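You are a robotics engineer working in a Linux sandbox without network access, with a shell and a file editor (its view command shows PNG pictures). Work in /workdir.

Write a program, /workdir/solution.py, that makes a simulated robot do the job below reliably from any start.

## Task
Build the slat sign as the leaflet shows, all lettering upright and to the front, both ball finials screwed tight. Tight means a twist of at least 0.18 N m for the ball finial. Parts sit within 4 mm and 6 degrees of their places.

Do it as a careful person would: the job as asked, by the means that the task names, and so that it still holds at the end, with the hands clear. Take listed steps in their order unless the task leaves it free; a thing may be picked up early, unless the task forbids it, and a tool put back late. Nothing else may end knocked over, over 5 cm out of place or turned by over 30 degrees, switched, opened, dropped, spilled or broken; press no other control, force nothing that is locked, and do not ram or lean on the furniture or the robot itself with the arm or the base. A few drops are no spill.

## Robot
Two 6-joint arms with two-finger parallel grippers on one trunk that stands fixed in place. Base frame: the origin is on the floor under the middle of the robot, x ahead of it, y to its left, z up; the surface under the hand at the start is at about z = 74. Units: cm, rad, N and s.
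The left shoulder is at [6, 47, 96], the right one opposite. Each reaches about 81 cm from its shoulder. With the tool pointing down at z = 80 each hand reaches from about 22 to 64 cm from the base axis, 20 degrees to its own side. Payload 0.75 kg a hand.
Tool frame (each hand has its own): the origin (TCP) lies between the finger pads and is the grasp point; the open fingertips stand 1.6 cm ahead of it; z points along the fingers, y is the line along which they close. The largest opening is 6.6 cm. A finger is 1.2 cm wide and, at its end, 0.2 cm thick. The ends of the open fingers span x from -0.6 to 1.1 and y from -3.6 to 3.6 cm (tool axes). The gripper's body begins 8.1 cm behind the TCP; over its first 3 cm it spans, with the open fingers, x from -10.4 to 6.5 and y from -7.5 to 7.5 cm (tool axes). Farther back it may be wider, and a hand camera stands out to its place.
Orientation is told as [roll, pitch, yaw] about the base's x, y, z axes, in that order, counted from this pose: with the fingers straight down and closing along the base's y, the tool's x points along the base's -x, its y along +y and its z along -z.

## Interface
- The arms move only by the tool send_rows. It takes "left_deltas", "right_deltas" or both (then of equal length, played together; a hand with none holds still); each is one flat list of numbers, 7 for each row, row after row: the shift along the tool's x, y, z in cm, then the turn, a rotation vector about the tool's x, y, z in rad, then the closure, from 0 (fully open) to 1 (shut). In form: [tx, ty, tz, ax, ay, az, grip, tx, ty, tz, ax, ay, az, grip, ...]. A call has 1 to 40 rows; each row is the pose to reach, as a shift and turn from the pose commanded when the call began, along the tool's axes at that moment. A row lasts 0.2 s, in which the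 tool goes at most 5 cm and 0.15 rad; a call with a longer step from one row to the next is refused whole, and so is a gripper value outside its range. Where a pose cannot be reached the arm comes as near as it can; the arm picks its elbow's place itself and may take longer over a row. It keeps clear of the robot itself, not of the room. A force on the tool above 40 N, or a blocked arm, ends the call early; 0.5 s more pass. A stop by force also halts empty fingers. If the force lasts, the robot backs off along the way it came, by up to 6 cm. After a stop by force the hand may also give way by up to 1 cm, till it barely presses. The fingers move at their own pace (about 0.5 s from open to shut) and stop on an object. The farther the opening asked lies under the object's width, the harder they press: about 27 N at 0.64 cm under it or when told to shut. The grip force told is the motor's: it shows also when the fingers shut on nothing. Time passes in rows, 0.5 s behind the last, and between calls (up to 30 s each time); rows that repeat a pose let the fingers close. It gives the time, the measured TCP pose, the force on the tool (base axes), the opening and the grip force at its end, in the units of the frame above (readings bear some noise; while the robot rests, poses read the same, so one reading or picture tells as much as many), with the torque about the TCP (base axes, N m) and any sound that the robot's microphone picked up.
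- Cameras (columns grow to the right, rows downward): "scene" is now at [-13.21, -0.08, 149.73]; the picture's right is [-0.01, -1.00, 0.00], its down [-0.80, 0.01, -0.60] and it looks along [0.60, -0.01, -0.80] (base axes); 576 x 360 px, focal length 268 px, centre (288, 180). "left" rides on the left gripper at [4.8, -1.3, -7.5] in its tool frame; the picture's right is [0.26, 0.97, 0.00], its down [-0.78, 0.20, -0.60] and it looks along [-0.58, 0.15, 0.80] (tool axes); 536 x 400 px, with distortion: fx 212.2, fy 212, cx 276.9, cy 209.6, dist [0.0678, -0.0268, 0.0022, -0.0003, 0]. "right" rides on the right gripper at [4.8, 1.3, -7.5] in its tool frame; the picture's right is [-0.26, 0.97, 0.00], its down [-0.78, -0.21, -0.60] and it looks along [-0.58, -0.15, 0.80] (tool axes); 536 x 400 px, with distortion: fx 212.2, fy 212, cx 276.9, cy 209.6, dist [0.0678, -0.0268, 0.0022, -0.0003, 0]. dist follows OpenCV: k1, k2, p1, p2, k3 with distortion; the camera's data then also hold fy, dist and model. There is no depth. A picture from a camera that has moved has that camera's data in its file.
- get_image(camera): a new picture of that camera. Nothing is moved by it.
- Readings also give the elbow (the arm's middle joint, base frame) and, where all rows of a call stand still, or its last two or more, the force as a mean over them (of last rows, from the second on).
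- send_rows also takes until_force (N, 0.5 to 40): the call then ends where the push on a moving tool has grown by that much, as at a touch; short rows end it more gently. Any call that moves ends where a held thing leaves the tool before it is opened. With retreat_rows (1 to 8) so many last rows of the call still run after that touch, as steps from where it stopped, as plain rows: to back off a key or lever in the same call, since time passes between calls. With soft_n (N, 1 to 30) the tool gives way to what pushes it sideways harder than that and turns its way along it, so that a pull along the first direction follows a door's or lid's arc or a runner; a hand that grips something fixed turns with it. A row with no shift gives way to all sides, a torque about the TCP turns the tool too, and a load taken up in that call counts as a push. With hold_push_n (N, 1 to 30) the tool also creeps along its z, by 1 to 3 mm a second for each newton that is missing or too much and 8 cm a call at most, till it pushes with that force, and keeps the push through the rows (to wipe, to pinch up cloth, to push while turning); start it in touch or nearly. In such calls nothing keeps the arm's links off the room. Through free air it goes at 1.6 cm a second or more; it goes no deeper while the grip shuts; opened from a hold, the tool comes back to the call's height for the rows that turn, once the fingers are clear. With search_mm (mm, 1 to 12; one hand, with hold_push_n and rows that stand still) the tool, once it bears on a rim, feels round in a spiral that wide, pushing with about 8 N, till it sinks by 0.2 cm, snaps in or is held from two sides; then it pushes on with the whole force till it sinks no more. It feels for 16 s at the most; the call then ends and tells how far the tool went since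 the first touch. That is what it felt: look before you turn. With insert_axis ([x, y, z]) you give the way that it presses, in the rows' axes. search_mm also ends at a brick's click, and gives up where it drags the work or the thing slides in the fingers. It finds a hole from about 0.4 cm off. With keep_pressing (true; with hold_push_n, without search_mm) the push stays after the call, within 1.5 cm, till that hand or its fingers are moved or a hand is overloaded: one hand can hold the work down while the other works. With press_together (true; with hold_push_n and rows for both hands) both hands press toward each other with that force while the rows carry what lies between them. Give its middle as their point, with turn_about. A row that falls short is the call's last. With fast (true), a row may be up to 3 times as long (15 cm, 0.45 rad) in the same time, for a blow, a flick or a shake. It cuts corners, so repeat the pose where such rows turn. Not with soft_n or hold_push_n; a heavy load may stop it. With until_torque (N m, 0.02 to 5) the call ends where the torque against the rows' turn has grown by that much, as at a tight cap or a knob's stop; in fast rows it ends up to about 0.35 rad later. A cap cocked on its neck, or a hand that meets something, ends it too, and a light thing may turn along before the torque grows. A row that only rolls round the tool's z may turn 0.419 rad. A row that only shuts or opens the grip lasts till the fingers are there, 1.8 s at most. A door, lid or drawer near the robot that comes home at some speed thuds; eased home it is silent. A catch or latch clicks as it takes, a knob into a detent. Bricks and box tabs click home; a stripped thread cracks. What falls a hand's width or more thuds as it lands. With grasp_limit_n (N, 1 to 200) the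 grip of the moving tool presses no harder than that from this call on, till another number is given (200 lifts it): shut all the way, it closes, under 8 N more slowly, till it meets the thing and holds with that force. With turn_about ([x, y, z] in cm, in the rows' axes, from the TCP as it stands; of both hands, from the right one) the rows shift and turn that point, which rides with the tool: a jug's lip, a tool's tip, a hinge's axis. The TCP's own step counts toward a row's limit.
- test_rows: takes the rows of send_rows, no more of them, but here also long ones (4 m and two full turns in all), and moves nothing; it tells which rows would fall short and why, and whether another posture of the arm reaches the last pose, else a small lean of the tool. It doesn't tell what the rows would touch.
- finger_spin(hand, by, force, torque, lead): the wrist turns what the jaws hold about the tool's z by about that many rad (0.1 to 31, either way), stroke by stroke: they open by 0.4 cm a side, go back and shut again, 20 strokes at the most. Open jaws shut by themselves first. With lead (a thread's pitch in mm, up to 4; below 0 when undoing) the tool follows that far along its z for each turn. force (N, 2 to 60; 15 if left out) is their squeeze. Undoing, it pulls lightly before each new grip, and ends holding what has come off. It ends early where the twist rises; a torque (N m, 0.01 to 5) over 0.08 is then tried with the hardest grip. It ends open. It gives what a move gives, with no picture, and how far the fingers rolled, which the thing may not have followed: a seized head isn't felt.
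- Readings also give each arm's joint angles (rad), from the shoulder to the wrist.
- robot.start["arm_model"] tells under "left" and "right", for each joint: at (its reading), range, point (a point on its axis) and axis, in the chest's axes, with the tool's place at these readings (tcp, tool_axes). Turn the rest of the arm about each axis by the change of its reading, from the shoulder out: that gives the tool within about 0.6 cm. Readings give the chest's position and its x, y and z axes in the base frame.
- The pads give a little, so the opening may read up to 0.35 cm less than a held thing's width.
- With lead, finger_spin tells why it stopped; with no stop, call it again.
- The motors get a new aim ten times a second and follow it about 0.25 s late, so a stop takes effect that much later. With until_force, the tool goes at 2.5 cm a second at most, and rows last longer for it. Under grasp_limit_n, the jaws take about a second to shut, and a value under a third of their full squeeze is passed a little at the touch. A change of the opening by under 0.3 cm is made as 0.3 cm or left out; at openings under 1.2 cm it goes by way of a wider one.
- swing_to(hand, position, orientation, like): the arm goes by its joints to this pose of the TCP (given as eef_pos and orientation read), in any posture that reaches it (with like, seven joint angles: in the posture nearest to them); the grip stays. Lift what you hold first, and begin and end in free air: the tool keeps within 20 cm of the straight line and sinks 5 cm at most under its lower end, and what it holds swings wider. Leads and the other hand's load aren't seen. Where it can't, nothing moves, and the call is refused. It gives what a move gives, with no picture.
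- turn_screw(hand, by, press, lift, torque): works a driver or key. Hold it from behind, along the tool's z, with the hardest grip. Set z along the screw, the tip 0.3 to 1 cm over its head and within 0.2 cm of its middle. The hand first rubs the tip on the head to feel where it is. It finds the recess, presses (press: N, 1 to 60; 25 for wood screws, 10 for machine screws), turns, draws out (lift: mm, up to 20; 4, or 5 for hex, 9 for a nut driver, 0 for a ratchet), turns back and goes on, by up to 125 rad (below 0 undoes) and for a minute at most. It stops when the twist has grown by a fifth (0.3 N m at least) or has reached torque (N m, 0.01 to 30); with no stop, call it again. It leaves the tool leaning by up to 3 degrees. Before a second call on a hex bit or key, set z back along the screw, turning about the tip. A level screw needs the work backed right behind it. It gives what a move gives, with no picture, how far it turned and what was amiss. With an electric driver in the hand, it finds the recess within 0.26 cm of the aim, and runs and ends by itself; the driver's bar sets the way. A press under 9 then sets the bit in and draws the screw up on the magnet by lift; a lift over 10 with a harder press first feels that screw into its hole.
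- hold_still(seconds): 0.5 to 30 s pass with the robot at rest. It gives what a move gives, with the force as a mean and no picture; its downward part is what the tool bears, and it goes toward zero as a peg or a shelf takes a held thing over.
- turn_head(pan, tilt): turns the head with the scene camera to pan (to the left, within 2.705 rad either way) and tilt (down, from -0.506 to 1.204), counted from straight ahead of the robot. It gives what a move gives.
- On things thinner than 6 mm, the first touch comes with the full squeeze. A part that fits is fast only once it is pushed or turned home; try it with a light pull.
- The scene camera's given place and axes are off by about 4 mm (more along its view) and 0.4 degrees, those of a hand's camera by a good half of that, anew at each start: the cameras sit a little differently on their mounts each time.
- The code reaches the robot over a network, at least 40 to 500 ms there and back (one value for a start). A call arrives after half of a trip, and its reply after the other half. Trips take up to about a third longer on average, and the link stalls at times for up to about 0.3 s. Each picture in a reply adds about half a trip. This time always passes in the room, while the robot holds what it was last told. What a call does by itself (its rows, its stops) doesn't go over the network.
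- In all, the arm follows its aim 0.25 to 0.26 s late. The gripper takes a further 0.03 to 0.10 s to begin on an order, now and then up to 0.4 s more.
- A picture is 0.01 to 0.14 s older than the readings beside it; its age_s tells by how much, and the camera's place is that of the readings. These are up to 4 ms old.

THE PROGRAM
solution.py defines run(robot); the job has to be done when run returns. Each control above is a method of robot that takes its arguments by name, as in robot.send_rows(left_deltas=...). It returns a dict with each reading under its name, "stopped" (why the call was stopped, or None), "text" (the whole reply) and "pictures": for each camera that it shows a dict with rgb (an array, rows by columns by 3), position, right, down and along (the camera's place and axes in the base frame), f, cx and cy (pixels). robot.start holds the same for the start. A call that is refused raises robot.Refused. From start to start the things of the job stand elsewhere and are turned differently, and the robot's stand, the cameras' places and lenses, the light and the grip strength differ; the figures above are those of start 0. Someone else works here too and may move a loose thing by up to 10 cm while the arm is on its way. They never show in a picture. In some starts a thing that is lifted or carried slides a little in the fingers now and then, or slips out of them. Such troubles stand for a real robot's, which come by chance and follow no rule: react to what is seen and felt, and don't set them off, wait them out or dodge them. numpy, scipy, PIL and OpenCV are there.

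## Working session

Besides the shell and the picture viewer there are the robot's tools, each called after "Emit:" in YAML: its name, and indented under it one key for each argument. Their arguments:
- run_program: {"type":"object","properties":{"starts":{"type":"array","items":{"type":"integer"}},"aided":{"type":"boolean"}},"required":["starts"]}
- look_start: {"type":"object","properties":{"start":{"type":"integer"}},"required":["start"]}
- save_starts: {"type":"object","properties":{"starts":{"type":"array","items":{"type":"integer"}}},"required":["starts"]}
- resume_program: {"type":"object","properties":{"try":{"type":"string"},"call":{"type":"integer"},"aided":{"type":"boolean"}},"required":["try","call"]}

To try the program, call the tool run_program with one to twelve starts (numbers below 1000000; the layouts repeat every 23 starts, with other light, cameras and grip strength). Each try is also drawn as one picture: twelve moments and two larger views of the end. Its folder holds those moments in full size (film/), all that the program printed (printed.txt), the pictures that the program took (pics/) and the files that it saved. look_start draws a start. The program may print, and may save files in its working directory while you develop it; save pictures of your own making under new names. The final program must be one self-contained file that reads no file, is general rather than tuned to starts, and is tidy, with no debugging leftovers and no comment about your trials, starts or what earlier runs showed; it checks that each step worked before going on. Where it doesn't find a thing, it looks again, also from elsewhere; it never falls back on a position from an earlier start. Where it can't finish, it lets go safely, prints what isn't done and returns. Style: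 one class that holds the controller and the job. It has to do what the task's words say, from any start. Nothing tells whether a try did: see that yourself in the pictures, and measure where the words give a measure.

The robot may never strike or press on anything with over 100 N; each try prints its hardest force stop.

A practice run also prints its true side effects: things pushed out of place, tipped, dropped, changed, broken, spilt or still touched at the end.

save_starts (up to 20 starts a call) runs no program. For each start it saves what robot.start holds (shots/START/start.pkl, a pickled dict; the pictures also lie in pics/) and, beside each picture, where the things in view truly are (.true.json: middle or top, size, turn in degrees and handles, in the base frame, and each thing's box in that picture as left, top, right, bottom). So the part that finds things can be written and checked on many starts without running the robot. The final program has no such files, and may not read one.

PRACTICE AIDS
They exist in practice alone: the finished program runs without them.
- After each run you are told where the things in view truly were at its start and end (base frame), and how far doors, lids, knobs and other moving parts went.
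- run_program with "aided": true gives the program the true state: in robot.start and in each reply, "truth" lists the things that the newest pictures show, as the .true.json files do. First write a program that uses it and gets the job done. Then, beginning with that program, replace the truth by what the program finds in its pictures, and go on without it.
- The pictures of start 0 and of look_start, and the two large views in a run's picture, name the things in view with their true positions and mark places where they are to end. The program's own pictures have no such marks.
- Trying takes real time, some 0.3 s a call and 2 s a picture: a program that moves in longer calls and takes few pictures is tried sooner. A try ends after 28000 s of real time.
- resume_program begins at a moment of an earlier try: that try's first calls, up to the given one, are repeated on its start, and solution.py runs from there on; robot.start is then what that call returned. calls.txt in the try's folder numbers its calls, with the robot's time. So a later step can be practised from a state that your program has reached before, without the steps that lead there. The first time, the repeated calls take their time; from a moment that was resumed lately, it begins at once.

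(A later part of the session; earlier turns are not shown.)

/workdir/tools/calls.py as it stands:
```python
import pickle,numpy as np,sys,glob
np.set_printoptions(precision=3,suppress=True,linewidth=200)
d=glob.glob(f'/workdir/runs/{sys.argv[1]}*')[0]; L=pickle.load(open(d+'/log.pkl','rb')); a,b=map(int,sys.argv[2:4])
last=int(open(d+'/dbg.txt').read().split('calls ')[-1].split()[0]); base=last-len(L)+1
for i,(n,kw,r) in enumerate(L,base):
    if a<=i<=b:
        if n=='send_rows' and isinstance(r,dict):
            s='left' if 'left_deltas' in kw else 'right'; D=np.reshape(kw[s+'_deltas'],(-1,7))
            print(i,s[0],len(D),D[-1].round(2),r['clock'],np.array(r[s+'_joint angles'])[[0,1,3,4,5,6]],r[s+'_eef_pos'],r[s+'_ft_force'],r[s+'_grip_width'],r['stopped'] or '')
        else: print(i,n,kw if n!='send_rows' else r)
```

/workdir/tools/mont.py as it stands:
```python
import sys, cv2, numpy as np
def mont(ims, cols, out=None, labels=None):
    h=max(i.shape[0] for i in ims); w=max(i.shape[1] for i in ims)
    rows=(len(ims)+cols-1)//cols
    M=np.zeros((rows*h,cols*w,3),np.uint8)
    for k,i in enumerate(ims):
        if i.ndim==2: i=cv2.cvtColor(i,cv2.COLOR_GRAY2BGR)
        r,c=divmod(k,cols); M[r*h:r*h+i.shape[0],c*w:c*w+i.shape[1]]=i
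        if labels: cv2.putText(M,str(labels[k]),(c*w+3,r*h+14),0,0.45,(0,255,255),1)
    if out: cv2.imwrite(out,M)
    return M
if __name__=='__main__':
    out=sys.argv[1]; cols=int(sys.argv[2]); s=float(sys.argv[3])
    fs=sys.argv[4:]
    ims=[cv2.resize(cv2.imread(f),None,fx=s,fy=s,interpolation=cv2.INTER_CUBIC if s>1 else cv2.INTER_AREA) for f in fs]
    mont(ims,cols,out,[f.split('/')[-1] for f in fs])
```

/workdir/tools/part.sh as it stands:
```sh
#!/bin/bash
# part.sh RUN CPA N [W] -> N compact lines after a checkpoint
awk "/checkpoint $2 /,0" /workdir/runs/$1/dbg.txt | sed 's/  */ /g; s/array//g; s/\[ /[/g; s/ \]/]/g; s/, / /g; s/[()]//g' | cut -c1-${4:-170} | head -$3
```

```bash
cd /workdir && cat src/50_move* src/60_haul*
```

```text
    # --------------------------------------------------------------------------------- moving

    def posture(self, arm, tools):
        """The joint readings at which the hand truly is at these poses."""
        return joints_for(arm.side, inv(arm.base.world) @ tools @ inv(arm.hand.rest)) - arm.offsets

    def clearance(self, arm, q, ignore=(), width=None):
        """How much room the arm and its load have in each of these postures."""
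        frames = arm.base.world @ chain(arm.side, np.reshape(q, (-1, 6)) + arm.offsets)
        spare = np.array([0, 0, 0, 1])
        half = (arm.width if width is None else width) / 2
        balls = [finger.shape.balls + (0, side * half, 0, 0)
                 for finger, side in zip(arm.fingers, (1, -1))]
        balls.append(arm.hand.shape.balls + 0.3 * spare)
        if arm.held and not among(arm.held, ignore):
            load, place = arm.held.shape.balls, inv(arm.hand.world) @ arm.held.world
            balls.append(np.c_[apply(place, load[:, :3]), load[:, 3]])
        balls, forearm = np.concatenate(balls), arm.links[1].shape.balls + spare
        points = np.concatenate([apply(frames[:, 6], balls[:, :3]),
                                 apply(frames[:, 2], forearm[:, :3])], 1)
        things = self.things(but=[*arm.body, *arm.other.body, arm.held, *ignore])
        limbs = [node for node in arm.other.body if not among(node, ignore)]
        room = np.minimum(gaps(points, things), gaps(points, limbs) - 1.5)
        return (room - np.r_[balls[:, 3], forearm[:, 3]]).min(1)

    def choose(self, arm, paths, costs, need=0.1, enough=1.0, count=1, stretch=0.0, **options):
        """The cheapest of these joint paths that are in reach and have room, as {index: cost}."""
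        reach = leeway(paths).min(1) + stretch
        costs = costs + 600 * np.maximum(0.2 - reach, 0) ** 2
        order = np.flatnonzero((reach > 0) & (np.abs(np.diff(paths, axis=1)) < 0.6).all((1, 2)))
        order, totals = order[np.argsort(costs[order])], {}
        for batch in np.array_split(order, len(order) // 60 + 1):
            if not len(batch) or (np.array([*totals.values()]) <= costs[batch[0]]).sum() >= count:
                break
            room = self.clearance(arm, paths[batch], **options).reshape(len(batch), -1).min(1)
            totals.update({i: costs[i] + 10 * max(1 - r / enough, 0)
                           for i, r in zip(batch, room) if r > need})
        return {i: totals[i] for i in sorted(totals, key=totals.get)[:count]}

    def route(self, arm, goal):
        """Joint postures that lead to a goal through free air, or None."""
        ends = np.array([arm.q, goal])
        tools = (arm.base.world @ chain(arm.side, ends + arm.offsets))[:, 6]
        ups, backs = grid([0, 5, 12, 22], [0, 5, 12])
        lifts = self.posture(arm, shift(z=ups[1:]) @ tools[:, None] @ shift(z=-backs[1:]))
        strays = (ends[0] + self.random.random((120, 1)) * (ends[1] - ends[0])
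                  + self.random.normal(size=(120, 6)) * (0.3, 0.3, 0.3, 0.4, 0.4, 0.5)
                  - (0, 0.25, 0.1, 0, 0, 0))
        stops = np.concatenate([lifts.reshape(-1, 6), strays])
        stops = stops[leeway(stops) > 0]
        stops = np.concatenate([ends, stops[self.clearance(arm, stops) > 1.5]])
        spans = length((stops[:, None] - stops) * LEVERS)
        tight = self.clearance(arm, ends)

        def free(a, b):
            way = np.linspace(stops[a], stops[b], int(spans[a, b] / 1.2) + 2)
            need = (tight + 0.12 * length((way[:, None] - ends) * LEVERS)).min(1).clip(max=2) - 0.15
            return all((self.clearance(arm, way[k]) > need[k]).all()
                       for k in (slice(len(way) // 2 % 5, None, 5), slice(None)))

        queue, done = [(0.0, 0.0, [0])], set()
        for _ in range(1500):
            while queue and queue[0][2][-1] in done:
                heapq.heappop(queue)
            if not queue:
                break
            _, cost, way = heapq.heappop(queue)
            if len(way) == 1 or free(*way[-2:]):
                if way[-1] == 1:
                    return stops[way]
                done.add(way[-1])
                for stop in set(range(len(stops))) - done:
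                    total = cost + spans[way[-1], stop] + 3
                    heapq.heappush(queue, (total + 1.3 * spans[stop, 1], total, way + [stop]))
        return None

    def send_rows(self, arm, steps):
        """Sends shifts and turns of the tool, with the fingers' present closure."""
        rows = np.c_[steps, np.full(len(steps), arm.closure)]
        self.read(self.robot.send_rows(**{arm.name + "_deltas": rows.ravel().tolist()}))

    def send(self, arm, aims):
        """Commands these poses, seen from the shoulder; tells whether nothing stopped the arm."""
        require(leeway(joints_for(arm.side, aims)).min() > -0.07, "a move is out of reach")
        rows = [arm.aim]
        for aim in aims:
            step = length(twist(inv(rows[-1]) @ aim).reshape(2, 3)) / (4.5, 0.14)
            rows += list(between(rows[-1], aim, np.linspace(0, 1, int(step.max()) + 2)[1:]))
        for batch in np.array_split(rows[1:], len(rows) // 40 + 1):
            self.send_rows(arm, twist(inv(arm.aim) @ batch))
            arm.aim = chain(arm.side, arm.q)[6] if self.reply["stopped"] else batch[-1]
            if arm.held and arm.width < arm.hold.width / 2:
                self.lose(arm)
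            if self.reply["stopped"]:
                return False
        return True

    def lose(self, arm):
        """Breaks off when a part has slipped out. Near its old place, it may have dropped back."""
        part, arm.held = arm.held, None
        parent, rest = part.home
        if parent and length((parent.world @ rest - part.world)[:2, 3]) < 2:
            self.put(part, rest, [0.3, 0.1, 0.1, 0.1, 0.02, 0.02], parent)
        else:
            self.put(part, part.world, 0)
            part.known = False
        raise RuntimeError(f"the {part.name} slipped out")

    def aims(self, arm, q, heading=None, force=0 * Z, point=TIP):
        """The poses to command for these joint angles, with sag and friction made good.

        The joints are to move with this heading, and a point of the tool is to bear a force.
        """
        frames = arm.base.world @ chain(arm.side, q + arm.offsets)
        moment = np.cross(apply(frames[..., 6, :, :], [point])[..., 0, :], force)
        wrench = np.concatenate([force + 0 * moment, moment], -1)
        lead = GIVE * np.einsum("...ja,...a->...j", joint_screws(arm.side, frames), wrench) / 100
        heading = np.clip(lead / 0.003, -1, 1) if heading is None else heading
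        lead += arm.drag[:, 0] + heading * arm.drag[:, 1] - sag(arm.side, q)
        return chain(arm.side, q + lead)[..., 6, :, :]

    def follow(self, arm, way, pace=2.6, force=0 * Z):
        """Moves through these postures, `pace` cm a row, with the fingertips bearing this force."""
        start = arm.q
        way = np.concatenate([[start], np.reshape(way, (-1, 6))])
        marks = np.r_[0, np.cumsum(length(np.diff(way, axis=0) * LEVERS) + 1e-9)]
        shares = np.linspace(0, 1, int(1.25 * marks[-1] / pace) + 2)
        shares = np.interp(np.r_[shares, 1], [0, 0.12, 0.85, 1], [0, 0.06, 0.94, 1])
        path = np.stack([np.interp(shares * marks[-1], marks, joint) for joint in way.T], 1)
        steps = np.diff(path, axis=0)
        steps[-1] = steps[-2]
        heading = np.clip(steps * len(steps) / 0.003, -1, 1)
        done = self.send(arm, self.aims(arm, path[1:], heading, force))
        if done and not force.any():
            self.learn_drag(arm, start, heading[-1], arm.aim)
        return done

    def slide(self, arm, step, point=None, pace=0.5, free=True):
        """Shifts a point that rides with the hand; returns by how much it fell short.

        The aim is not turned, which keeps the wrist steady. A joint stays put till its aim leaves
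        a band of friction, so the aims are sought at which such joints take the point there.
        """
        point = arm.hand.world[:3, 3] if point is None else point
        start, local = arm.q, apply(inv(arm.joints.world), point)
        count = int(length(step) / pace) + 1
        steps = np.outer(np.r_[1:count + 1, count] / count, step)
        aims = pose(arm.aim[:3, 3] + steps, arm.aim[:3, :3])
        lag = sag(arm.side, joints_for(arm.side, aims)) - arm.drag[:, 0]
        for _ in range(50):
            rests = joints_for(arm.side, aims) + lag
            q = np.clip(start, rests - arm.drag[:, 1], rests + arm.drag[:, 1])
            tools = arm.base.world @ chain(arm.side, q + arm.offsets)[:, 6]
            aims[:, :3, 3] += 0.7 * np.clip(point + steps - apply(tools, [local])[:, 0], -0.3, 0.3)
        ending = [aims[-1], aims[-1], self.eased(arm, aims[-1], q[-1])]
        if self.send(arm, np.array([*aims, *ending]) if free else aims) and free:
            self.learn_drag(arm, start, np.sign(arm.q - start), aims[-1])
        return point + step - apply(arm.joints.world, local)

    def eased(self, arm, aim, q):
        """Shifts an aim so that joints at these angles lie deep in their bands and stay put."""
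        *shifted, now = joints_for(arm.side, pose(0.1 * np.eye(4, 3)) @ aim)
        lags, weights = now + sag(arm.side, q) - arm.drag[:, 0] - q, arm.drag[:, 1] ** -0.5
        step = np.linalg.lstsq(((now - shifted) * weights).T, lags * weights, rcond=None)[0]
        return pose(0.1 * step) @ aim

    def learn_drag(self, arm, start, heading, aim):
        """Updates each joint's steady lag and its band of friction after a move in free air."""
        change = min(1.0, length(arm.q - start) / 0.6)
        arm.drag_cov += np.diag([1.5e-3, 1e-3]) ** 2 * (change + 0.1)
        lags = joints_for(arm.side, aim) + sag(arm.side, arm.q) - arm.q
        for j, (steady, band) in enumerate(arm.drag):
            slid = abs(arm.q[j] - start[j]) > 0.003 and abs(heading[j]) > 0.9
            if slid or abs(lags[j] - steady) > band:
                row = np.array([1, np.sign(heading[j] if slid else lags[j] - steady)])
                gain = arm.drag_cov[j] @ row / (row @ arm.drag_cov[j] @ row + 2e-3 ** 2)
                arm.drag[j] += gain * np.clip(lags[j] - row @ arm.drag[j], -0.008, 0.008)
                arm.drag_cov[j] -= np.outer(gain, row @ arm.drag_cov[j])
        arm.drag[:, 1] = arm.drag[:, 1].clip(0.5 * STICKING, 2 * STICKING)

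    def press(self, arm, force, point=None):
        """Draws the aim ahead till a point on the hand bears this force; returns how it moved."""
        point = apply(arm.hand.world, TIP) if point is None else point
        local = apply(inv(arm.joints.world), point)
        aim = self.aims(arm, arm.q, None, force, local)
        self.send(arm, between(arm.aim, aim, [0.3, 0.6, 0.85, 1, 1]))
        return apply(arm.joints.world, local) - point

    def steer(self, arm, tool, pace=1.0):
        """Moves the hand straight to a pose."""
        way = self.posture(arm, between(arm.hand.world, tool, np.linspace(0, 1, 9)[1:]))
        return self.follow(arm, way, pace)

    def settle(self, arm, node, goal, points, within=0.05, tilt=0.03, tries=8):
        """Brings the hand, or the part in it, to a pose in free air; mostly these points count."""
        for left in range(tries, 0, -1):
            places = apply(node.world, points)
            misses = apply(goal, points) - places
            step, sideways = misses.mean(0), length(misses[:, :2]).max()
            turned = (length(twist(inv(node.world) @ goal)[3:]) > tilt * (1 + 0.3 * (tries - left))
                      or length((misses - step)[:, :2]).max() > 0.9 * within)
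            if not turned and sideways < within and abs(step[2]) < 3 * within:
                return
            if turned and left > 2:
                self.steer(arm, goal @ inv(node.world) @ arm.hand.world)
            else:
                self.slide(arm, step, places.mean(0))

    def roll(self, arm, angle):
        """Turns the wrist alone, about the tool's z; tells whether nothing stopped it."""
        angles = np.linspace(0, angle, int(abs(angle) / 0.4) + 2)[1:]
        self.send_rows(arm, np.outer(angles, np.eye(6)[5]))
        arm.aim = chain(arm.side, arm.q)[6] if self.reply["stopped"] else arm.aim @ turn(Z, angle)
        return not self.reply["stopped"]

    def travel(self, arm, goal):
        """Goes to a posture by a free way; tells whether it got there."""
        way = self.route(arm, goal) if leeway(goal) > -0.04 else None
        return way is not None and self.follow(arm, way[1:])

    def park(self, arm):
        """Draws an arm back to its own side, out of the head's view of the work."""
        goal = self.posture(arm, pose((24, 52 * arm.side, 107), DOWN))
        return length(goal - arm.q) < 0.15 or self.travel(arm, goal)

    def anchor(self, arm, place):
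        """Sends an arm to a place by its joints, which also makes its commanded pose known."""
        self.read(self.robot.swing_to(hand=arm.name, position=list(place), orientation=[0, 0, 0]))
        arm.aim = inv(arm.shoulder) @ pose(place, DOWN)

    def grip(self, arm, width):
        """Sets the fingers' opening; 0 shuts them with full force."""
        arm.closure = 1 - width / OPEN
        self.send_rows(arm, np.zeros((2, 6)))


    # ----------------------------------------------------------------------- hauling the foot

    def chart(self):
        """Works out what it costs to haul the foot to the site, from each place by each hole."""
        counts = 35, 33, 49
        places = CHART_CORNER + CHART_CELL * np.stack(grid(*map(np.arange, counts)), 1)
        frames = upright(*places.T[:2], TABLE, places[:, 2])
        others = self.obstacles(self.foot)
        floor = np.stack(grid(np.arange(0, 90, 0.5), np.arange(-45, 45, 0.5), TABLE + 1.3), 1)
        free = np.minimum(gaps(floor, others), gaps(floor - Z, others)).reshape(180, 180)
        free -= 0.5 * distance_transform_edt(free < 0)
        rim = np.stack(grid(np.linspace(-11.5, 11.5, 13), np.linspace(-4.25, 4.25, 5), 0), 1)
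        rim = rim[(np.abs(rim[:, 0]) > 11) | (np.abs(rim[:, 1]) > 4)]
        cells = (2 * apply(frames, rim) + 90 * Y).T[:2]
        room = map_coordinates(free, cells, order=1, mode="nearest")
        crowding = 3 * np.maximum(2 - room.min(0).reshape(counts), 0) ** 2.5
        holes = apply(frames, np.outer([-1, 1], POST_X * X))
        spans = np.min([length((holes - arm.base.world[:3, 3])[..., :2]).T
                        for arm in self.free_arms()], 0)
        tolls = 1 + crowding + 0.3 * np.maximum(spans - 64, 0).reshape(2, *counts) ** 2
        values = [np.minimum(unrest(places).reshape(counts) + crowding, 500)] * 2
        for k in [0, 1] * 45:
            ends, risks = hauled(places[:, None], 2 * k - 1, HAULS[:12])
            onward = (charted(tolls[k] + values[k], ends) + risks).min(1).reshape(counts)
            values[k] = np.minimum(values[k], onward)
            values[1 - k] = np.minimum(values[1 - k], values[k] + tolls[k] + 4)
        return SimpleNamespace(crowding=crowding, tolls=tolls, values=values)

    def next_haul(self, chart, pinned, slack):
        """The hole to draw next and the places that the foot is to pass, or None if it may stay."""
        start = np.r_[self.foot.world[:2, 3], yaw_of(self.foot.world)][None]
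        steps = np.stack(grid(HAULS[:-1], HAULS, HAULS))
        least, best = (unrest(start) + charted(chart.crowding, start))[0] - slack, None
        for k, hole in enumerate((-1, 1)):
            places, costs = [start], (hole != pinned) * (charted(chart.tolls[k], start) + 4)
            for step in steps:
                ends, risks = hauled(places[-1], hole, step)
                costs = costs + (charted(chart.tolls[k], ends) + risks - 0.3) * np.abs(step) / 3
                places.append(ends)
            costs += np.minimum(charted(chart.values[k], ends),
                                unrest(ends) + charted(chart.crowding, ends))
            costs += 0.3 * np.abs(np.diff(steps, axis=0)).sum(0) / 3
            if costs.min() < least:
                x, y, yaw = np.array([at[costs.argmin()] for at in places[1:3]]).T
                least, best = costs.min(), (hole, upright(x, y, TABLE, yaw))
        return best

    def pin(self, arm, foot, hole, spin):
        """The tool's poses with its shut fingertips in a hole of the foot, corner to corner."""
        tips = (foot @ shift(hole * POST_X, 0, FOOT_HEIGHT - 0.55))[..., :3, 3]
        out = (tips - arm.base.world[:3, 3]) * (1, 1, 0)
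        lean = np.arcsin(np.clip((length(out) - 56) / 22, 0, 0.8))
        return (pose(tips, rot(np.cross(unit(out), Z) * lean[..., None]))
                @ leaning(yaw_of(foot) + spin, 0) @ pose(0.15 * X - TIP))

    def hook(self, hole, way):
        """Sets shut fingertips into a hole of the foot; returns the arm and its spin."""
        foot, spins, options = self.foot, (np.arange(4) + 0.5) * np.pi / 2, {}
        for arm in self.free_arms():
            tools = self.pin(arm, np.array([foot.world, *way]), hole, spins[:, None])
            paths = self.posture(arm, np.concatenate([shift(z=1.2) @ tools[:, :1], tools], 1))
            costs = 8 * paths[:, -1, 1] + np.abs(paths[:, -1, 5])
            for i, cost in self.choose(arm, paths, costs, enough=0.3, width=0, ignore=[
                    foot, *arm.other.body]).items():
                options[cost] = arm, spins[i]
        require(options, "no hand reaches the foot")
        arm, spin = options[min(options)]
        self.come_near(arm, foot, lambda: self.pin(arm, foot.world, hole, spin), OPEN)
        self.grip(arm, 0)
        for x, y in (0, 0), (0.25, 0), (0.1, 0.25), (0.1, -0.25), (-0.25, 0), (0.45, 0):
            goal = self.pin(arm, foot.world, hole, spin) @ shift(x, y)
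            self.settle(arm, arm.hand, shift(z=1) @ goal, [TIP], 0.08)
            self.slide(arm, -Z, free=False)
            self.press(arm, -PIN_PRESS * Z)
            if self.look(arm, [foot]) and self.is_hooked(arm, hole):
                print('hooked', x, y) #D
                return arm, spin
            self.unhook(arm)
        raise RuntimeError("the fingertips did not get into the foot")

    def is_hooked(self, arm, hole):
        tip = apply(inv(self.foot.world) @ arm.hand.world, TIP) - (hole * POST_X, 0, FOOT_HEIGHT)
        return length(tip[:2]) < 0.8 and tip[2] < -0.05

    def unhook(self, arm):
        self.press(arm, 0 * Z)
        self.slide(arm, 3 * Z, pace=1)

    def haul_foot(self):
        """The foot is too wide to grip. It is drawn to the site by its holes, one at a time."""
        foot, chart, hooked, pinned, friction = self.foot, self.chart(), None, 0, 10.0
        for count in range(45):
            hole, way = self.next_haul(chart, pinned if hooked else 0, 2 + 0.3 * count) or (0, None)
            if hooked:
                arm, spin = hooked
                path = hole == pinned and self.posture(arm, self.pin(arm, way, hole, spin))
                if hole != pinned or not self.choose(arm, path[None], 0, -0.3, stretch=0.03,
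                                                     ignore=[foot]):
                    hooked = self.unhook(arm)
            if not hole:
                return
            if not hooked:
                hooked, pinned = self.hook(hole, way), hole
                continue
            start, goal = apply(np.array([foot.world, way[-1]]), [hole * POST_X * X])[:, 0]
            self.follow(arm, path, 0.7, friction * unit(goal - start) - PIN_PRESS * Z)
            step = (apply(arm.hand.world, TIP) - start) * (1, 1, 0)
            friction = np.clip(friction + 3 * (goal - start - step) @ unit(goal - start), 3, 20)
            place = np.r_[foot.world[:2, 3], yaw_of(foot.world)]
            for _ in range(4):
                place, _ = hauled(place, hole, (step[0] + 1j * step[1]) / 4)
            self.lay(foot, upright(*place[:2], TABLE, place[2]), 0.7)
            print('haul', hole, arm.name, goal - start, step, friction, xyt(foot.world)) #D
            if not (self.look(arm, [foot]) and self.is_hooked(arm, hole)):
                hooked = self.unhook(arm)
                self.seek(foot)
            print('   ', xyt(foot.world), apply(inv(self.foot.world) @ arm.hand.world, TIP), self.reply[arm.name + '_ft_force']) #D
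        raise RuntimeError("the foot did not get to the site")
```

```bash
cd /workdir && tools/part.sh 048_start94 on14 70 230
```

```text
== checkpoint on14 call 1183 cpu 167
take post left short [-0.01 0.02 0.05] width 2.34 28.1
# 1201 regrip [-0.02 0. -0.04] 2.51 0.73 3 [0.7  0.67 0.67] [31 25 215]
 stroke 0.023 0.05 2.871 [0.03 0.06 -0.]
# 1221 send_rows heard: thud
# 1296 TROUBLE a finial is not tight
== checkpoint trouble1296 call 1296 cpu 174
 option 0.807 0.358 False [23.76 2.26 74. 0. -0. 0.71]
 option 0.917 0.347 False [22.08 0.93 74.58 0.55 1.5 2.03]
 option 0.635 0.28 True [33.32 -12.92 75.3 0.12 1.77 2.44]
# 1304 sought finial [21.96 1.01 74.09 0.52 1.52 2.04] None
# 1304 TROUBLE no hand can take the finial to its place
== checkpoint trouble1304 call 1304 cpu 175
 option 0.843 0.284 False [23.97 2.88 74. -0. -0. 0.89]
 option 0.946 0.294 False [21.52 1.81 74.24 0.85 1.19 1.6]
 option 0.664 0.307 False [23.51 0.37 74.92 0.24 -1.73 -2.34]
# 1311 sought finial [21.78 1.45 73.09 0.7 1.33 1.75] None
# 1311 TROUBLE no hand can take the finial to its place
== checkpoint trouble1311 call 1311 cpu 176
 option 0.625 0.358 False [23.74 2.61 74. 0. 0. 0.55]
 option 0.847 0.299 False [22.11 1.22 74.39 0.66 1.4 1.89]
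# 1318 sought finial [21.77 1.41 72.24 0.75 1.33 1.83] None
# 1318 TROUBLE no hand can take the finial to its place
== checkpoint trouble1318 call 1318 cpu 177
# 1325 sought finial [21.75 1.43 71.98 0.74 1.33 1.82] None
# 1325 TROUBLE no hand can take the finial to its place
== checkpoint trouble1325 call 1325 cpu 177
# 1332 sought finial [21.77 1.44 71.91 0.74 1.34 1.82] None
# 1332 TROUBLE no hand can take the finial to its place
== checkpoint trouble1332 call 1332 cpu 177
Traceback most recent call last:
 File "solution.py" line 2202 in work
 self.assemble
 ~~~~~~~~~~~~~^^
 File "solution.py" line 2194 in assemble
 self.persistself.build parts joint
 ~~~~~~~~~~~~^^^^^^^^^^^^^^^^^^^^^^^^^^
 File "solution.py" line 2188 in persist
 raise RuntimeErrortrouble
RuntimeError: no hand can take the finial to its place

== checkpoint fail call 1332 cpu 177
The sign is not finished: no hand can take the finial to its place. Still to be done: finial blue star red star white star.
calls 1334 cpu 177
```

```bash
cd /workdir && ls runs/048_start94 | head -30; cat runs/048_start94/printed.txt | tail -30 | cut -c1-250
```

```text
calls.txt
cp_1.pkl
cp_10.pkl
cp_11.pkl
cp_12.pkl
cp_13.pkl
cp_14.pkl
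cp_2.pkl
cp_3.pkl
cp_4.pkl
cp_5.pkl
cp_6.pkl
cp_7.pkl
cp_8.pkl
cp_9.pkl
cp_clear.pkl
cp_fail.pkl
cp_haul.pkl
cp_on13.pkl
cp_on14.pkl
cp_survey.pkl
cp_trouble1296.pkl
cp_trouble1304.pkl
cp_trouble1311.pkl
cp_trouble1318.pkl
cp_trouble1325.pkl
cp_trouble1332.pkl
dbg.txt
film
film.png
built 14
```

```bash
cd /workdir && tools/part.sh 048_start94 14 40 230 | head -40; python tools/calls.py 048_start94 1195 1232 | cut -c1-200; ls runs/048_start94/v12[0-3]*
```

```text
== checkpoint 14 call 1130 cpu 159
plan finial right [0.11 -0.11 0.75 2.9 -1.2 0.] 0.272
# 1136 near finial 11 0 [0.59] [26]
# 1139 near finial 4.5 0 [0.76] [31]
take finial right short [0.16 0.04 -0.03] width 2.53 27.9
# 1146 held 2.53 [0.18 -0.01 0.1 0.08 0.02 0.] 1 [0.72] [33]
 suspect ['hand' 'hand' 'foot'] [38 3 51] [0.71 0.37 0.69] [0.71 0.36 0.77] [[-0. -0. 0. -0. -0. -0.] [0.04 0.03 0.23 -0.  -0.  0.] [-0.03 -0.03 0.  0.  -0.  0.01]]
# 1149 seen 2 [[0.04 -0.31 3.95]] [0.79 0.75 1.49] 2 [0.7  0.36 0.77] [39 7 50]
vantage [1.04 1.22] [1 240 55 180 18]
# 1154 seen 3 [[0.14 -0.45 4.28]] [0.54 0.82 0.47] 5 [0.83 0.68 0.89] [51 92 263]
# 1158 seen 2 [[0.01 0.02 0.55]] [0.65 0.79 0.65] 0 [0.62 0.  0.8] [39 0 41]
# 1160 seen 3 [[0.0 0.01 0.57]] [0.48 0.82 0.44] 1 [0.64 0.74 0.85] [42 88 259]
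vantage [0.92 1.08] [1 340 70 180 14]
# 1165 seen 3 [[-0.12 0.21 0.68]] [0.49 0.38 0.3] 10 [0.62 0.62 0.74] [26 120 165]
# 1170 seen 2 [[0.02 -0.04 0.65]] [0.66 0.59 0.39] 0 [0.65 0.  0.76] [39 0 42]
# 1172 seen 3 [[0.0 -0.02 0.67]] [0.64 0.43 0.28] 1 [0.61 0.62 0.75] [27 117 151]
 path [-0.09 -0.07 -0.15] [1.9 3.6 5.9]
# 1175 seen 3 [[-0.01 -0.02 -0.06]] [0.83 0.56 0.39] 11 [0.71 0.82 0.71] [25 80 146]
in 1 [0.36]
down [-3.5 -6.2 -2.0] [[-0.02 -0.01 -0.07]]
 suspect ['hand' 'hand' 'foot'] [31 2 40] [0.8 0.51 0.7] [0.73 0.55 0.83] [[-0.  0.  -0.02 -0.  -0.  0.] [-0.01 0.02 0.09 -0.  -0.  0.] [-0.01 0.03 0.  -0.  -0.  0.01]]
# 1178 seen 2 [[0.08 0.04 -0.04]] [0.77 0.69 0.9] 2 [0.74 0.51 0.81] [37 2 41]
home [[0.0 -0.03 -0.04]]
vantage [0.5 0.57] [1 140 40 180 14]
after [-0. 0.03 0.04 -0.16 0.23 -0.]
== checkpoint on14 call 1183 cpu 167
take post left short [-0.01 0.02 0.05] width 2.34 28.1
# 1201 regrip [-0.02 0. -0.04] 2.51 0.73 3 [0.7  0.67 0.67] [31 25 215]
 stroke 0.023 0.05 2.871 [0.03 0.06 -0.]
# 1221 send_rows heard: thud
# 1296 TROUBLE a finial is not tight
== checkpoint trouble1296 call 1296 cpu 174
 option 0.807 0.358 False [23.76 2.26 74. 0. -0. 0.71]
 option 0.917 0.347 False [22.08 0.93 74.58 0.55 1.5 2.03]
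 option 0.635 0.28 True [33.32 -12.92 75.3 0.12 1.77 2.44]
# 1304 sought finial [21.96 1.01 74.09 0.52 1.52 2.04] None
# 1304 TROUBLE no hand can take the finial to its place
== checkpoint trouble1304 call 1304 cpu 175
 option 0.843 0.284 False [23.97 2.88 74. -0. -0. 0.89]
 option 0.946 0.294 False [21.52 1.81 74.24 0.85 1.19 1.6]
1195 r 2 [0.   0.   0.   0.   0.   0.   0.21] 2492.7 [ 0.969  0.335  1.148  0.08   1.653 -2.808] [30.41, -8.61, 105.07] [-2.7, -3.8, -0.7] 5.22 
1196 r 1 [0.   0.   0.   0.   0.   0.01 0.21] 2493.6 [ 0.969  0.335  1.148  0.077  1.653 -2.808] [30.46, -8.63, 105.07] [-2.4, -4.1, -0.8] 5.22 
1197 hold_still {'seconds': 0.5}
1198 get_image {'camera': 'right'}
1199 r 13 [-0.12  0.5   3.65  0.    0.    0.    0.21] 2498.8 [ 0.969  0.337  1.288  0.079  1.525 -2.819] [30.37, -8.78, 100.79] [0.7, 0.9, -0.5] 5.22 
1200 r 5 [ 0.03  0.02 -0.32  0.    0.    0.    0.21] 2500.6 [ 0.969  0.337  1.279  0.079  1.538 -2.819] [30.36, -8.84, 101.08] [1.0, 0.5, -1.8] 5.22 
1201 r 2 [0. 0. 0. 0. 0. 0. 1.] 2502.4 [ 0.969  0.337  1.279  0.079  1.538 -2.819] [30.37, -8.83, 101.1] [-1.3, -1.9, -0.3] 2.51 
1202 r 1 [0.  0.  0.  0.  0.  0.3 1. ] 2503.4 [ 0.969  0.337  1.278  0.079  1.538 -2.525] [30.38, -8.82, 101.12] [-1.1, -0.1, -0.3] 2.51 
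1203 r 1 [0.  0.  0.  0.  0.  0.3 1. ] 2504.4 [ 0.969  0.337  1.278  0.079  1.536 -2.229] [30.4, -8.78, 101.14] [1.4, 2.4, 0.4] 2.51 
1204 r 1 [0.  0.  0.  0.  0.  0.3 1. ] 2505.3 [ 0.969  0.335  1.278  0.079  1.539 -1.93 ] [30.38, -8.82, 101.15] [-0.8, -0.6, -0.5] 2.51 
1205 r 1 [0.  0.  0.  0.  0.  0.3 1. ] 2506.4 [ 0.969  0.335  1.278  0.077  1.538 -1.621] [30.4, -8.79, 101.17] [0.3, 0.2, 0.1] 2.51 
1206 r 1 [0.  0.  0.  0.  0.  0.3 1. ] 2507.3 [ 0.969  0.335  1.278  0.077  1.539 -1.33 ] [30.39, -8.82, 101.18] [-0.3, -1.0, 0.0] 2.51 
1207 r 1 [0.  0.  0.  0.  0.  0.3 1. ] 2508.2 [ 0.969  0.335  1.278  0.077  1.539 -1.031] [30.4, -8.8, 101.19] [0.1, 1.3, -0.2] 2.51 
1208 r 1 [0.  0.  0.  0.  0.  0.3 1. ] 2509.2 [ 0.969  0.335  1.276  0.075  1.543 -0.728] [30.39, -8.9, 101.24] [-0.7, -0.5, -0.5] 2.51 
1209 r 1 [0.  0.  0.  0.  0.  0.3 1. ] 2510.2 [ 0.969  0.335  1.276  0.077  1.538 -0.428] [30.4, -8.78, 101.22] [1.9, 1.7, -0.4] 2.51 
1210 r 1 [0.  0.  0.  0.  0.  0.3 1. ] 2511.2 [ 0.969  0.335  1.276  0.077  1.541 -0.129] [30.37, -8.82, 101.23] [1.9, 1.3, -0.4] 2.51 
1211 r 1 [0.  0.  0.  0.  0.  0.3 1. ] 2512.1 [0.969 0.335 1.276 0.077 1.541 0.175] [30.38, -8.85, 101.24] [0.0, -1.5, -0.2] 2.51 
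1212 r 1 [0.  0.  0.  0.  0.  0.3 1. ] 2513.1 [0.969 0.335 1.276 0.077 1.541 0.473] [30.39, -8.83, 101.25] [-0.7, -2.1, 0.0] 2.51 
1213 r 1 [0.  0.  0.  0.  0.  0.3 1. ] 2514.0 [0.969 0.335 1.276 0.077 1.538 0.773] [30.43, -8.75, 101.28] [2.1, 2.0, 0.2] 2.51 
1214 r 1 [0.  0.  0.  0.  0.  0.3 1. ] 2514.9 [0.969 0.335 1.276 0.079 1.539 1.072] [30.39, -8.82, 101.29] [0.1, -0.9, -0.1] 2.5 
1215 r 1 [0.  0.  0.  0.  0.  0.3 1. ] 2515.9 [0.969 0.335 1.276 0.079 1.536 1.37 ] [30.43, -8.74, 101.29] [0.3, 0.3, -0.7] 2.5 
1216 r 1 [0.  0.  0.  0.  0.  0.3 1. ] 2516.8 [0.969 0.335 1.276 0.079 1.536 1.67 ] [30.44, -8.72, 101.3] [3.2, 4.1, 1.2] 2.5 
1217 r 1 [0.  0.  0.  0.  0.  0.3 1. ] 2517.8 [0.969 0.335 1.276 0.079 1.538 1.972] [30.42, -8.76, 101.3] [0.3, -0.5, 0.0] 2.5 
1218 r 1 [0.  0.  0.  0.  0.  0.3 1. ] 2518.7 [0.969 0.333 1.276 0.079 1.539 2.271] [30.39, -8.77, 101.3] [0.5, 1.3, -0.3] 2.5 
1219 r 1 [0.  0.  0.  0.  0.  0.3 1. ] 2519.8 [0.969 0.333 1.276 0.079 1.538 2.573] [30.41, -8.78, 101.31] [0.6, 0.0, -1.0] 2.5 
1220 r 1 [0.  0.  0.  0.  0.  0.3 1. ] 2520.7 [0.969 0.333 1.276 0.079 1.536 2.873] [30.44, -8.72, 101.31] [1.0, 2.3, 0.2] 2.5 
1221 r 2 [0.   0.   0.   0.   0.   0.   0.21] 2522.0 [0.969 0.333 1.276 0.075 1.541 2.88 ] [30.41, -8.84, 101.34] [-1.8, -2.7, -2.3] 5.2 
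1222 r 15 [-0.   -0.   -0.   -0.   -0.   -5.68  0.21] 2525.8 [ 0.969  0.333  1.274  0.08   1.541 -2.786] [30.32, -8.78, 101.38] [0.0, 0.4, -0.8] 5.2 
1223 hold_still {'seconds': 0.5}
1224 get_image {'camera': 'right'}
1225 r 2 [0.   0.   0.   0.   0.   0.   0.21] 2528.8 [ 0.969  0.333  1.274  0.08   1.538 -2.793] [30.36, -8.74, 101.4] [1.4, 2.6, 0.7] 5.2 
1226 r 1 [-0.   -0.   -0.   -0.   -0.   -0.01  0.21] 2529.8 [ 0.969  0.333  1.274  0.08   1.536 -2.798] [30.41, -8.71, 101.38] [0.3, 1.8, 0.1] 5.2 
1227 hold_still {'seconds': 0.5}
1228 get_image {'camera': 'right'}
1229 r 2 [0.   0.   0.   0.   0.   0.   0.21] 2532.9 [ 0.969  0.333  1.274  0.079  1.539 -2.798] [30.4, -8.78, 101.42] [0.4, -0.7, -1.4] 5.2 
1230 r 1 [-0.   -0.   -0.   -0.   -0.   -0.    0.21] 2533.8 [ 0.969  0.333  1.274  0.079  1.539 -2.798] [30.41, -8.78, 101.42] [0.6, -0.2, -0.9] 5.2 
1231 hold_still {'seconds': 0.5}
1232 get_image {'camera': 'right'}
runs/048_start94/v1224.jpg
runs/048_start94/v1228.jpg
runs/048_start94/v1232.jpg
runs/048_start94/v1236.jpg
```

View /workdir/runs/048_start94/film.png

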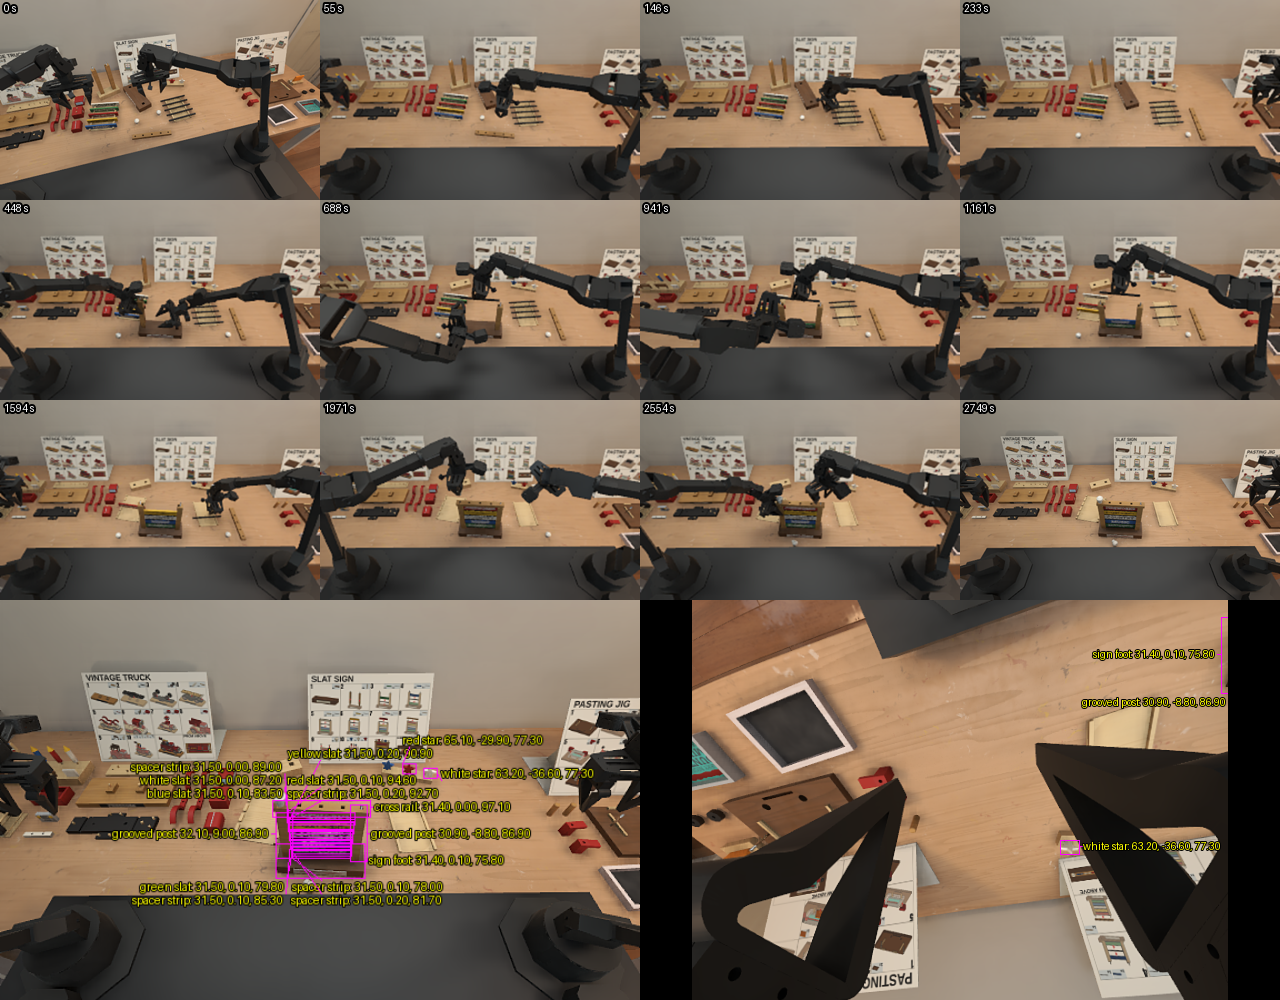

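```bash
cd /workdir && ls runs/048_start94/v11[6-9]* runs/048_start94/v12* | tr '\n' ' '; python tools/mont.py tmp/m.png 3 0.8 runs/048_start94/v1175.jpg runs/048_start94/v1178.jpg runs/048_start94/v1183.jpg runs/048_start94/v1198.jpg runs/048_start94/v1224.jpg runs/048_start94/v1228.jpg; grep -h "regrip\|stroke" runs/048_start*/dbg.txt | cut -c1-150 | head -60
```

```text
runs/048_start94/v1160.jpg runs/048_start94/v1165.jpg runs/048_start94/v1170.jpg runs/048_start94/v1172.jpg runs/048_start94/v1175.jpg runs/048_start94/v1178.jpg runs/048_start94/v1183.jpg runs/048_start94/v1191.jpg runs/048_start94/v1198.jpg runs/048_start94/v1224.jpg runs/048_start94/v1228.jpg runs/048_start94/v1232.jpg runs/048_start94/v1236.jpg runs/048_start94/v1240.jpg runs/048_start94/v1244.jpg runs/048_start94/v1248.jpg runs/048_start94/v1252.jpg runs/048_start94/v1256.jpg runs/048_start94/v1260.jpg runs/048_start94/v1264.jpg runs/048_start94/v1268.jpg runs/048_start94/v1272.jpg runs/048_start94/v1276.jpg runs/048_start94/v1280.jpg runs/048_start94/v1284.jpg runs/048_start94/v1288.jpg runs/048_start94/v1292.jpg # 1003 regrip [-0.01  0.02 -0.08] 2.61 0.646 (1, array([0.77, 0.62, 0.66]), array([34,  8, 70]))
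   stroke 0.02 0.101 -2.878  [ 0.   -0.01  0.  ]
# 1028 regrip [ 0.08 -0.02  0.05] 2.57 0.629 (1, array([0.74, 0.72, 0.71]), array([39, 10, 66]))
   stroke 0.025 0.1 -2.884  [-0.02  0.03 -0.  ]
# 1053 regrip [0.05 0.05 0.14] 2.57 0.601 (1, array([0.73, 0.66, 0.69]), array([39,  8, 61]))
   stroke 0.01 0.1 -2.897  [-0.  0. -0.]
# 1077 regrip [-0.05 -0.06  0.08] 2.54 0.514 (1, array([0.7 , 0.72, 0.7 ]), array([41, 10, 64]))
   stroke 0.009 0.091 -2.889  [-0.    0.01 -0.  ]
# 1101 regrip [-0.08 -0.16 -0.04] 2.65 0.423 (1, array([0.74, 0.7 , 0.7 ]), array([39, 11, 66]))
   stroke 0.035 0.091 -2.894  [-0.04  0.02  0.  ]
# 1129 regrip [-0.16 -0.15 -0.02] 2.63 0.337 (2, array([0.72, 0.75, 0.69]), array([40, 12, 67]))
   stroke 0.014 0.091 -2.891  [-0.01 -0.02 -0.01]
# 1153 regrip [-0.01 -0.13 -0.08] 2.63 0.247 (2, array([0.75, 0.76, 0.66]), array([40, 13, 69]))
   stroke 0.299 0.091 -1.209 [-0.01 -0.    0.01 -0.01 -0.    0.    0.02  0.01  0.02  0.01  0.01  0.12  0.15  0.22  0.22  0.22  0.29  0.31] [ 0.09  0.0
# 1253 regrip [0.07 0.02 0.09] 2.52 0.634 (3, array([0.75, 0.77, 0.72]), array([ 28,  11, 215]))
   stroke 0.022 0.09 2.887  [-0.02  0.01 -0.01]
# 1278 regrip [-0.07  0.06 -0.02] 2.61 0.555 (4, array([0.7 , 0.77, 0.82]), array([ 39,  19, 182]))
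   stroke 0.029 0.09 2.89  [-0.02  0.01  0.  ]
# 1304 regrip [ 0.08 -0.01  0.02] 2.57 0.487 (2, array([0.71, 0.77, 0.8 ]), array([ 39,  21, 184]))
   stroke 0.023 0.09 2.889  [-0.02  0.01 -0.01]
# 1328 regrip [ 0.09  0.01 -0.04] 2.63 0.405 (3, array([0.75, 0.75, 0.78]), array([ 39,  21, 180]))
   stroke 0.014 0.09 2.888  [-0.03  0.02 -0.01]
# 1352 regrip [ 0.09  0.01 -0.12] 2.63 0.297 (3, array([0.73, 0.8 , 0.82]), array([ 39,  21, 183]))
   stroke 0.022 0.09 2.892  [-0.03  0.03  0.  ]
# 1377 regrip [-0.01  0.04 -0.03] 2.63 0.201 (3, array([0.75, 0.76, 0.84]), array([ 39,  20, 179]))
   stroke 0.013 0.09 2.895  [-0.02  0.02 -0.  ]
# 1402 regrip [-0.01  0.03 -0.07] 2.65 0.16 (2, array([0.75, 0.78, 0.81]), array([ 39,  21, 175]))
   stroke 0.263 0.09 1.203 [-0.01  0.01 -0.04 -0.01  0.01 -0.   -0.03 -0.    0.03  0.01  0.04  0.09  0.12  0.19  0.2   0.23  0.23  0.3 ] [-0.11 -0.03 
# 888 regrip [-0.04  0.04  0.06] 2.48 0.634 (2, array([0.8 , 0.58, 0.75]), array([29,  7, 71]))
   stroke 0.02 0.09 -2.886  [-0.    0.01 -0.  ]
# 912 regrip [-0.03  0.03  0.02] 2.48 0.618 (0, array([0.73, 0.76, 0.61]), array([39, 12, 70]))
   stroke 0.01 0.09 -2.894  [0.   0.01 0.01]
# 936 regrip [ 0.02 -0.   -0.08] 2.6 0.557 (1, array([0.74, 0.75, 0.6 ]), array([39, 12, 71]))
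   stroke 0.026 0.09 -2.89  [0.02 0.01 0.  ]
# 960 regrip [ 0.04  0.03 -0.18] 2.64 0.493 (1, array([0.75, 0.74, 0.7 ]), array([39, 12, 71]))
   stroke 0.0 0.081 -2.89  [-0.03  0.01 -0.03]
# 985 regrip [ 0.03  0.01 -0.14] 2.64 0.421 (1, array([0.77, 0.68, 0.69]), array([38, 15, 71]))
   stroke 0.039 0.089 -2.895  [-0.01 -0.    0.  ]
# 1009 regrip [-0.02 -0.05 -0.14] 2.64 0.308 (1, array([0.72, 0.69, 0.68]), array([39, 12, 68]))
   stroke 0.032 0.089 -2.89  [ 0. -0.  0.]
# 1034 regrip [ 0.03 -0.02 -0.08] 2.64 0.217 (1, array([0.77, 0.77, 0.67]), array([39, 12, 70]))
   stroke 0.22 0.09 -1.487 [-0.02  0.01  0.03  0.03 -0.02  0.    0.    0.03  0.01  0.    0.    0.11  0.13  0.19  0.19  0.19  0.22  0.16  0.1   0.23  0
# 1063 regrip [ 0.07 -0.    0.05] 2.51 0.157 (1, array([0.79, 0.78, 0.69]), array([39, 16, 78]))
   stroke 0.241 0.09 1.955 [0.2  0.19 0.17 0.27 0.18 0.14 0.2  0.24 0.24] [ 0.17  0.11 -0.18]
# 1078 regrip [-0.04  0.02 -0.12] 2.64 0.158 (0, array([0.74, 0.79, 0.69]), array([41, 15, 76]))
   stroke 0.235 0.09 1.107 [0.17 0.17 0.18 0.23 0.21 0.17 0.23 0.21 0.23 0.19 0.2  0.21 0.23 0.24 0.19 0.23 0.22 0.22 0.23 0.16 0.14] [0.06 0.04 0.03]
# 1105 regrip [ 0.06  0.06 -0.06] 2.6 0.136 (1, array([0.73, 0.76, 0.69]), array([40, 15, 76]))
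   stroke 0.25 0.09 1.114 [0.22 0.22 0.22 0.22 0.19 0.18 0.2  0.25 0.19 0.22 0.24 0.26 0.22 0.2  0.18 0.22 0.26 0.2  0.22 0.2  0.26] [0.19 0.13 0.02]
# 1203 regrip [-0.    0.04  0.15] 2.45 0.649 (5, array([0.74, 0.54, 0.71]), array([ 31,  16, 181]))
   stroke 0.023 0.103 2.88  [-0.03 -0.01 -0.01]
# 1228 regrip [ 0.01  0.03 -0.05] 2.6 0.605 (1, array([0.77, 0.66, 0.81]), array([ 40,  26, 173]))
   stroke 0.019 0.099 2.9  [-0.02  0.   -0.01]
# 1254 regrip [ 0.02 -0.03  0.04] 2.51 0.487 (3, array([0.76, 0.76, 0.81]), array([ 40,  27, 170]))
   stroke 0.02 0.092 2.89  [-0.03 -0.   -0.01]
# 1278 regrip [-0.    0.03 -0.11] 2.6 0.377 (3, array([0.77, 0.79, 0.81]), array([ 40,  26, 164]))
   stroke 0.056 0.098 2.665  [ 0.    0.01 -0.01]
# 1304 regrip [0.01 0.1  0.11] 2.48 0.301 (2, array([0.76, 0.81, 0.82]), array([ 40,  28, 165]))
   stroke 0.018 0.099 2.894  [-0.01  0.03  0.  ]
# 1328 regrip [-0.03  0.03 -0.1 ] 2.64 0.203 (2, array([0.79, 0.82, 0.8 ]), array([ 40,  29, 165]))
   stroke 0.013 0.099 2.889  [-0.02  0.01  0.  ]
```

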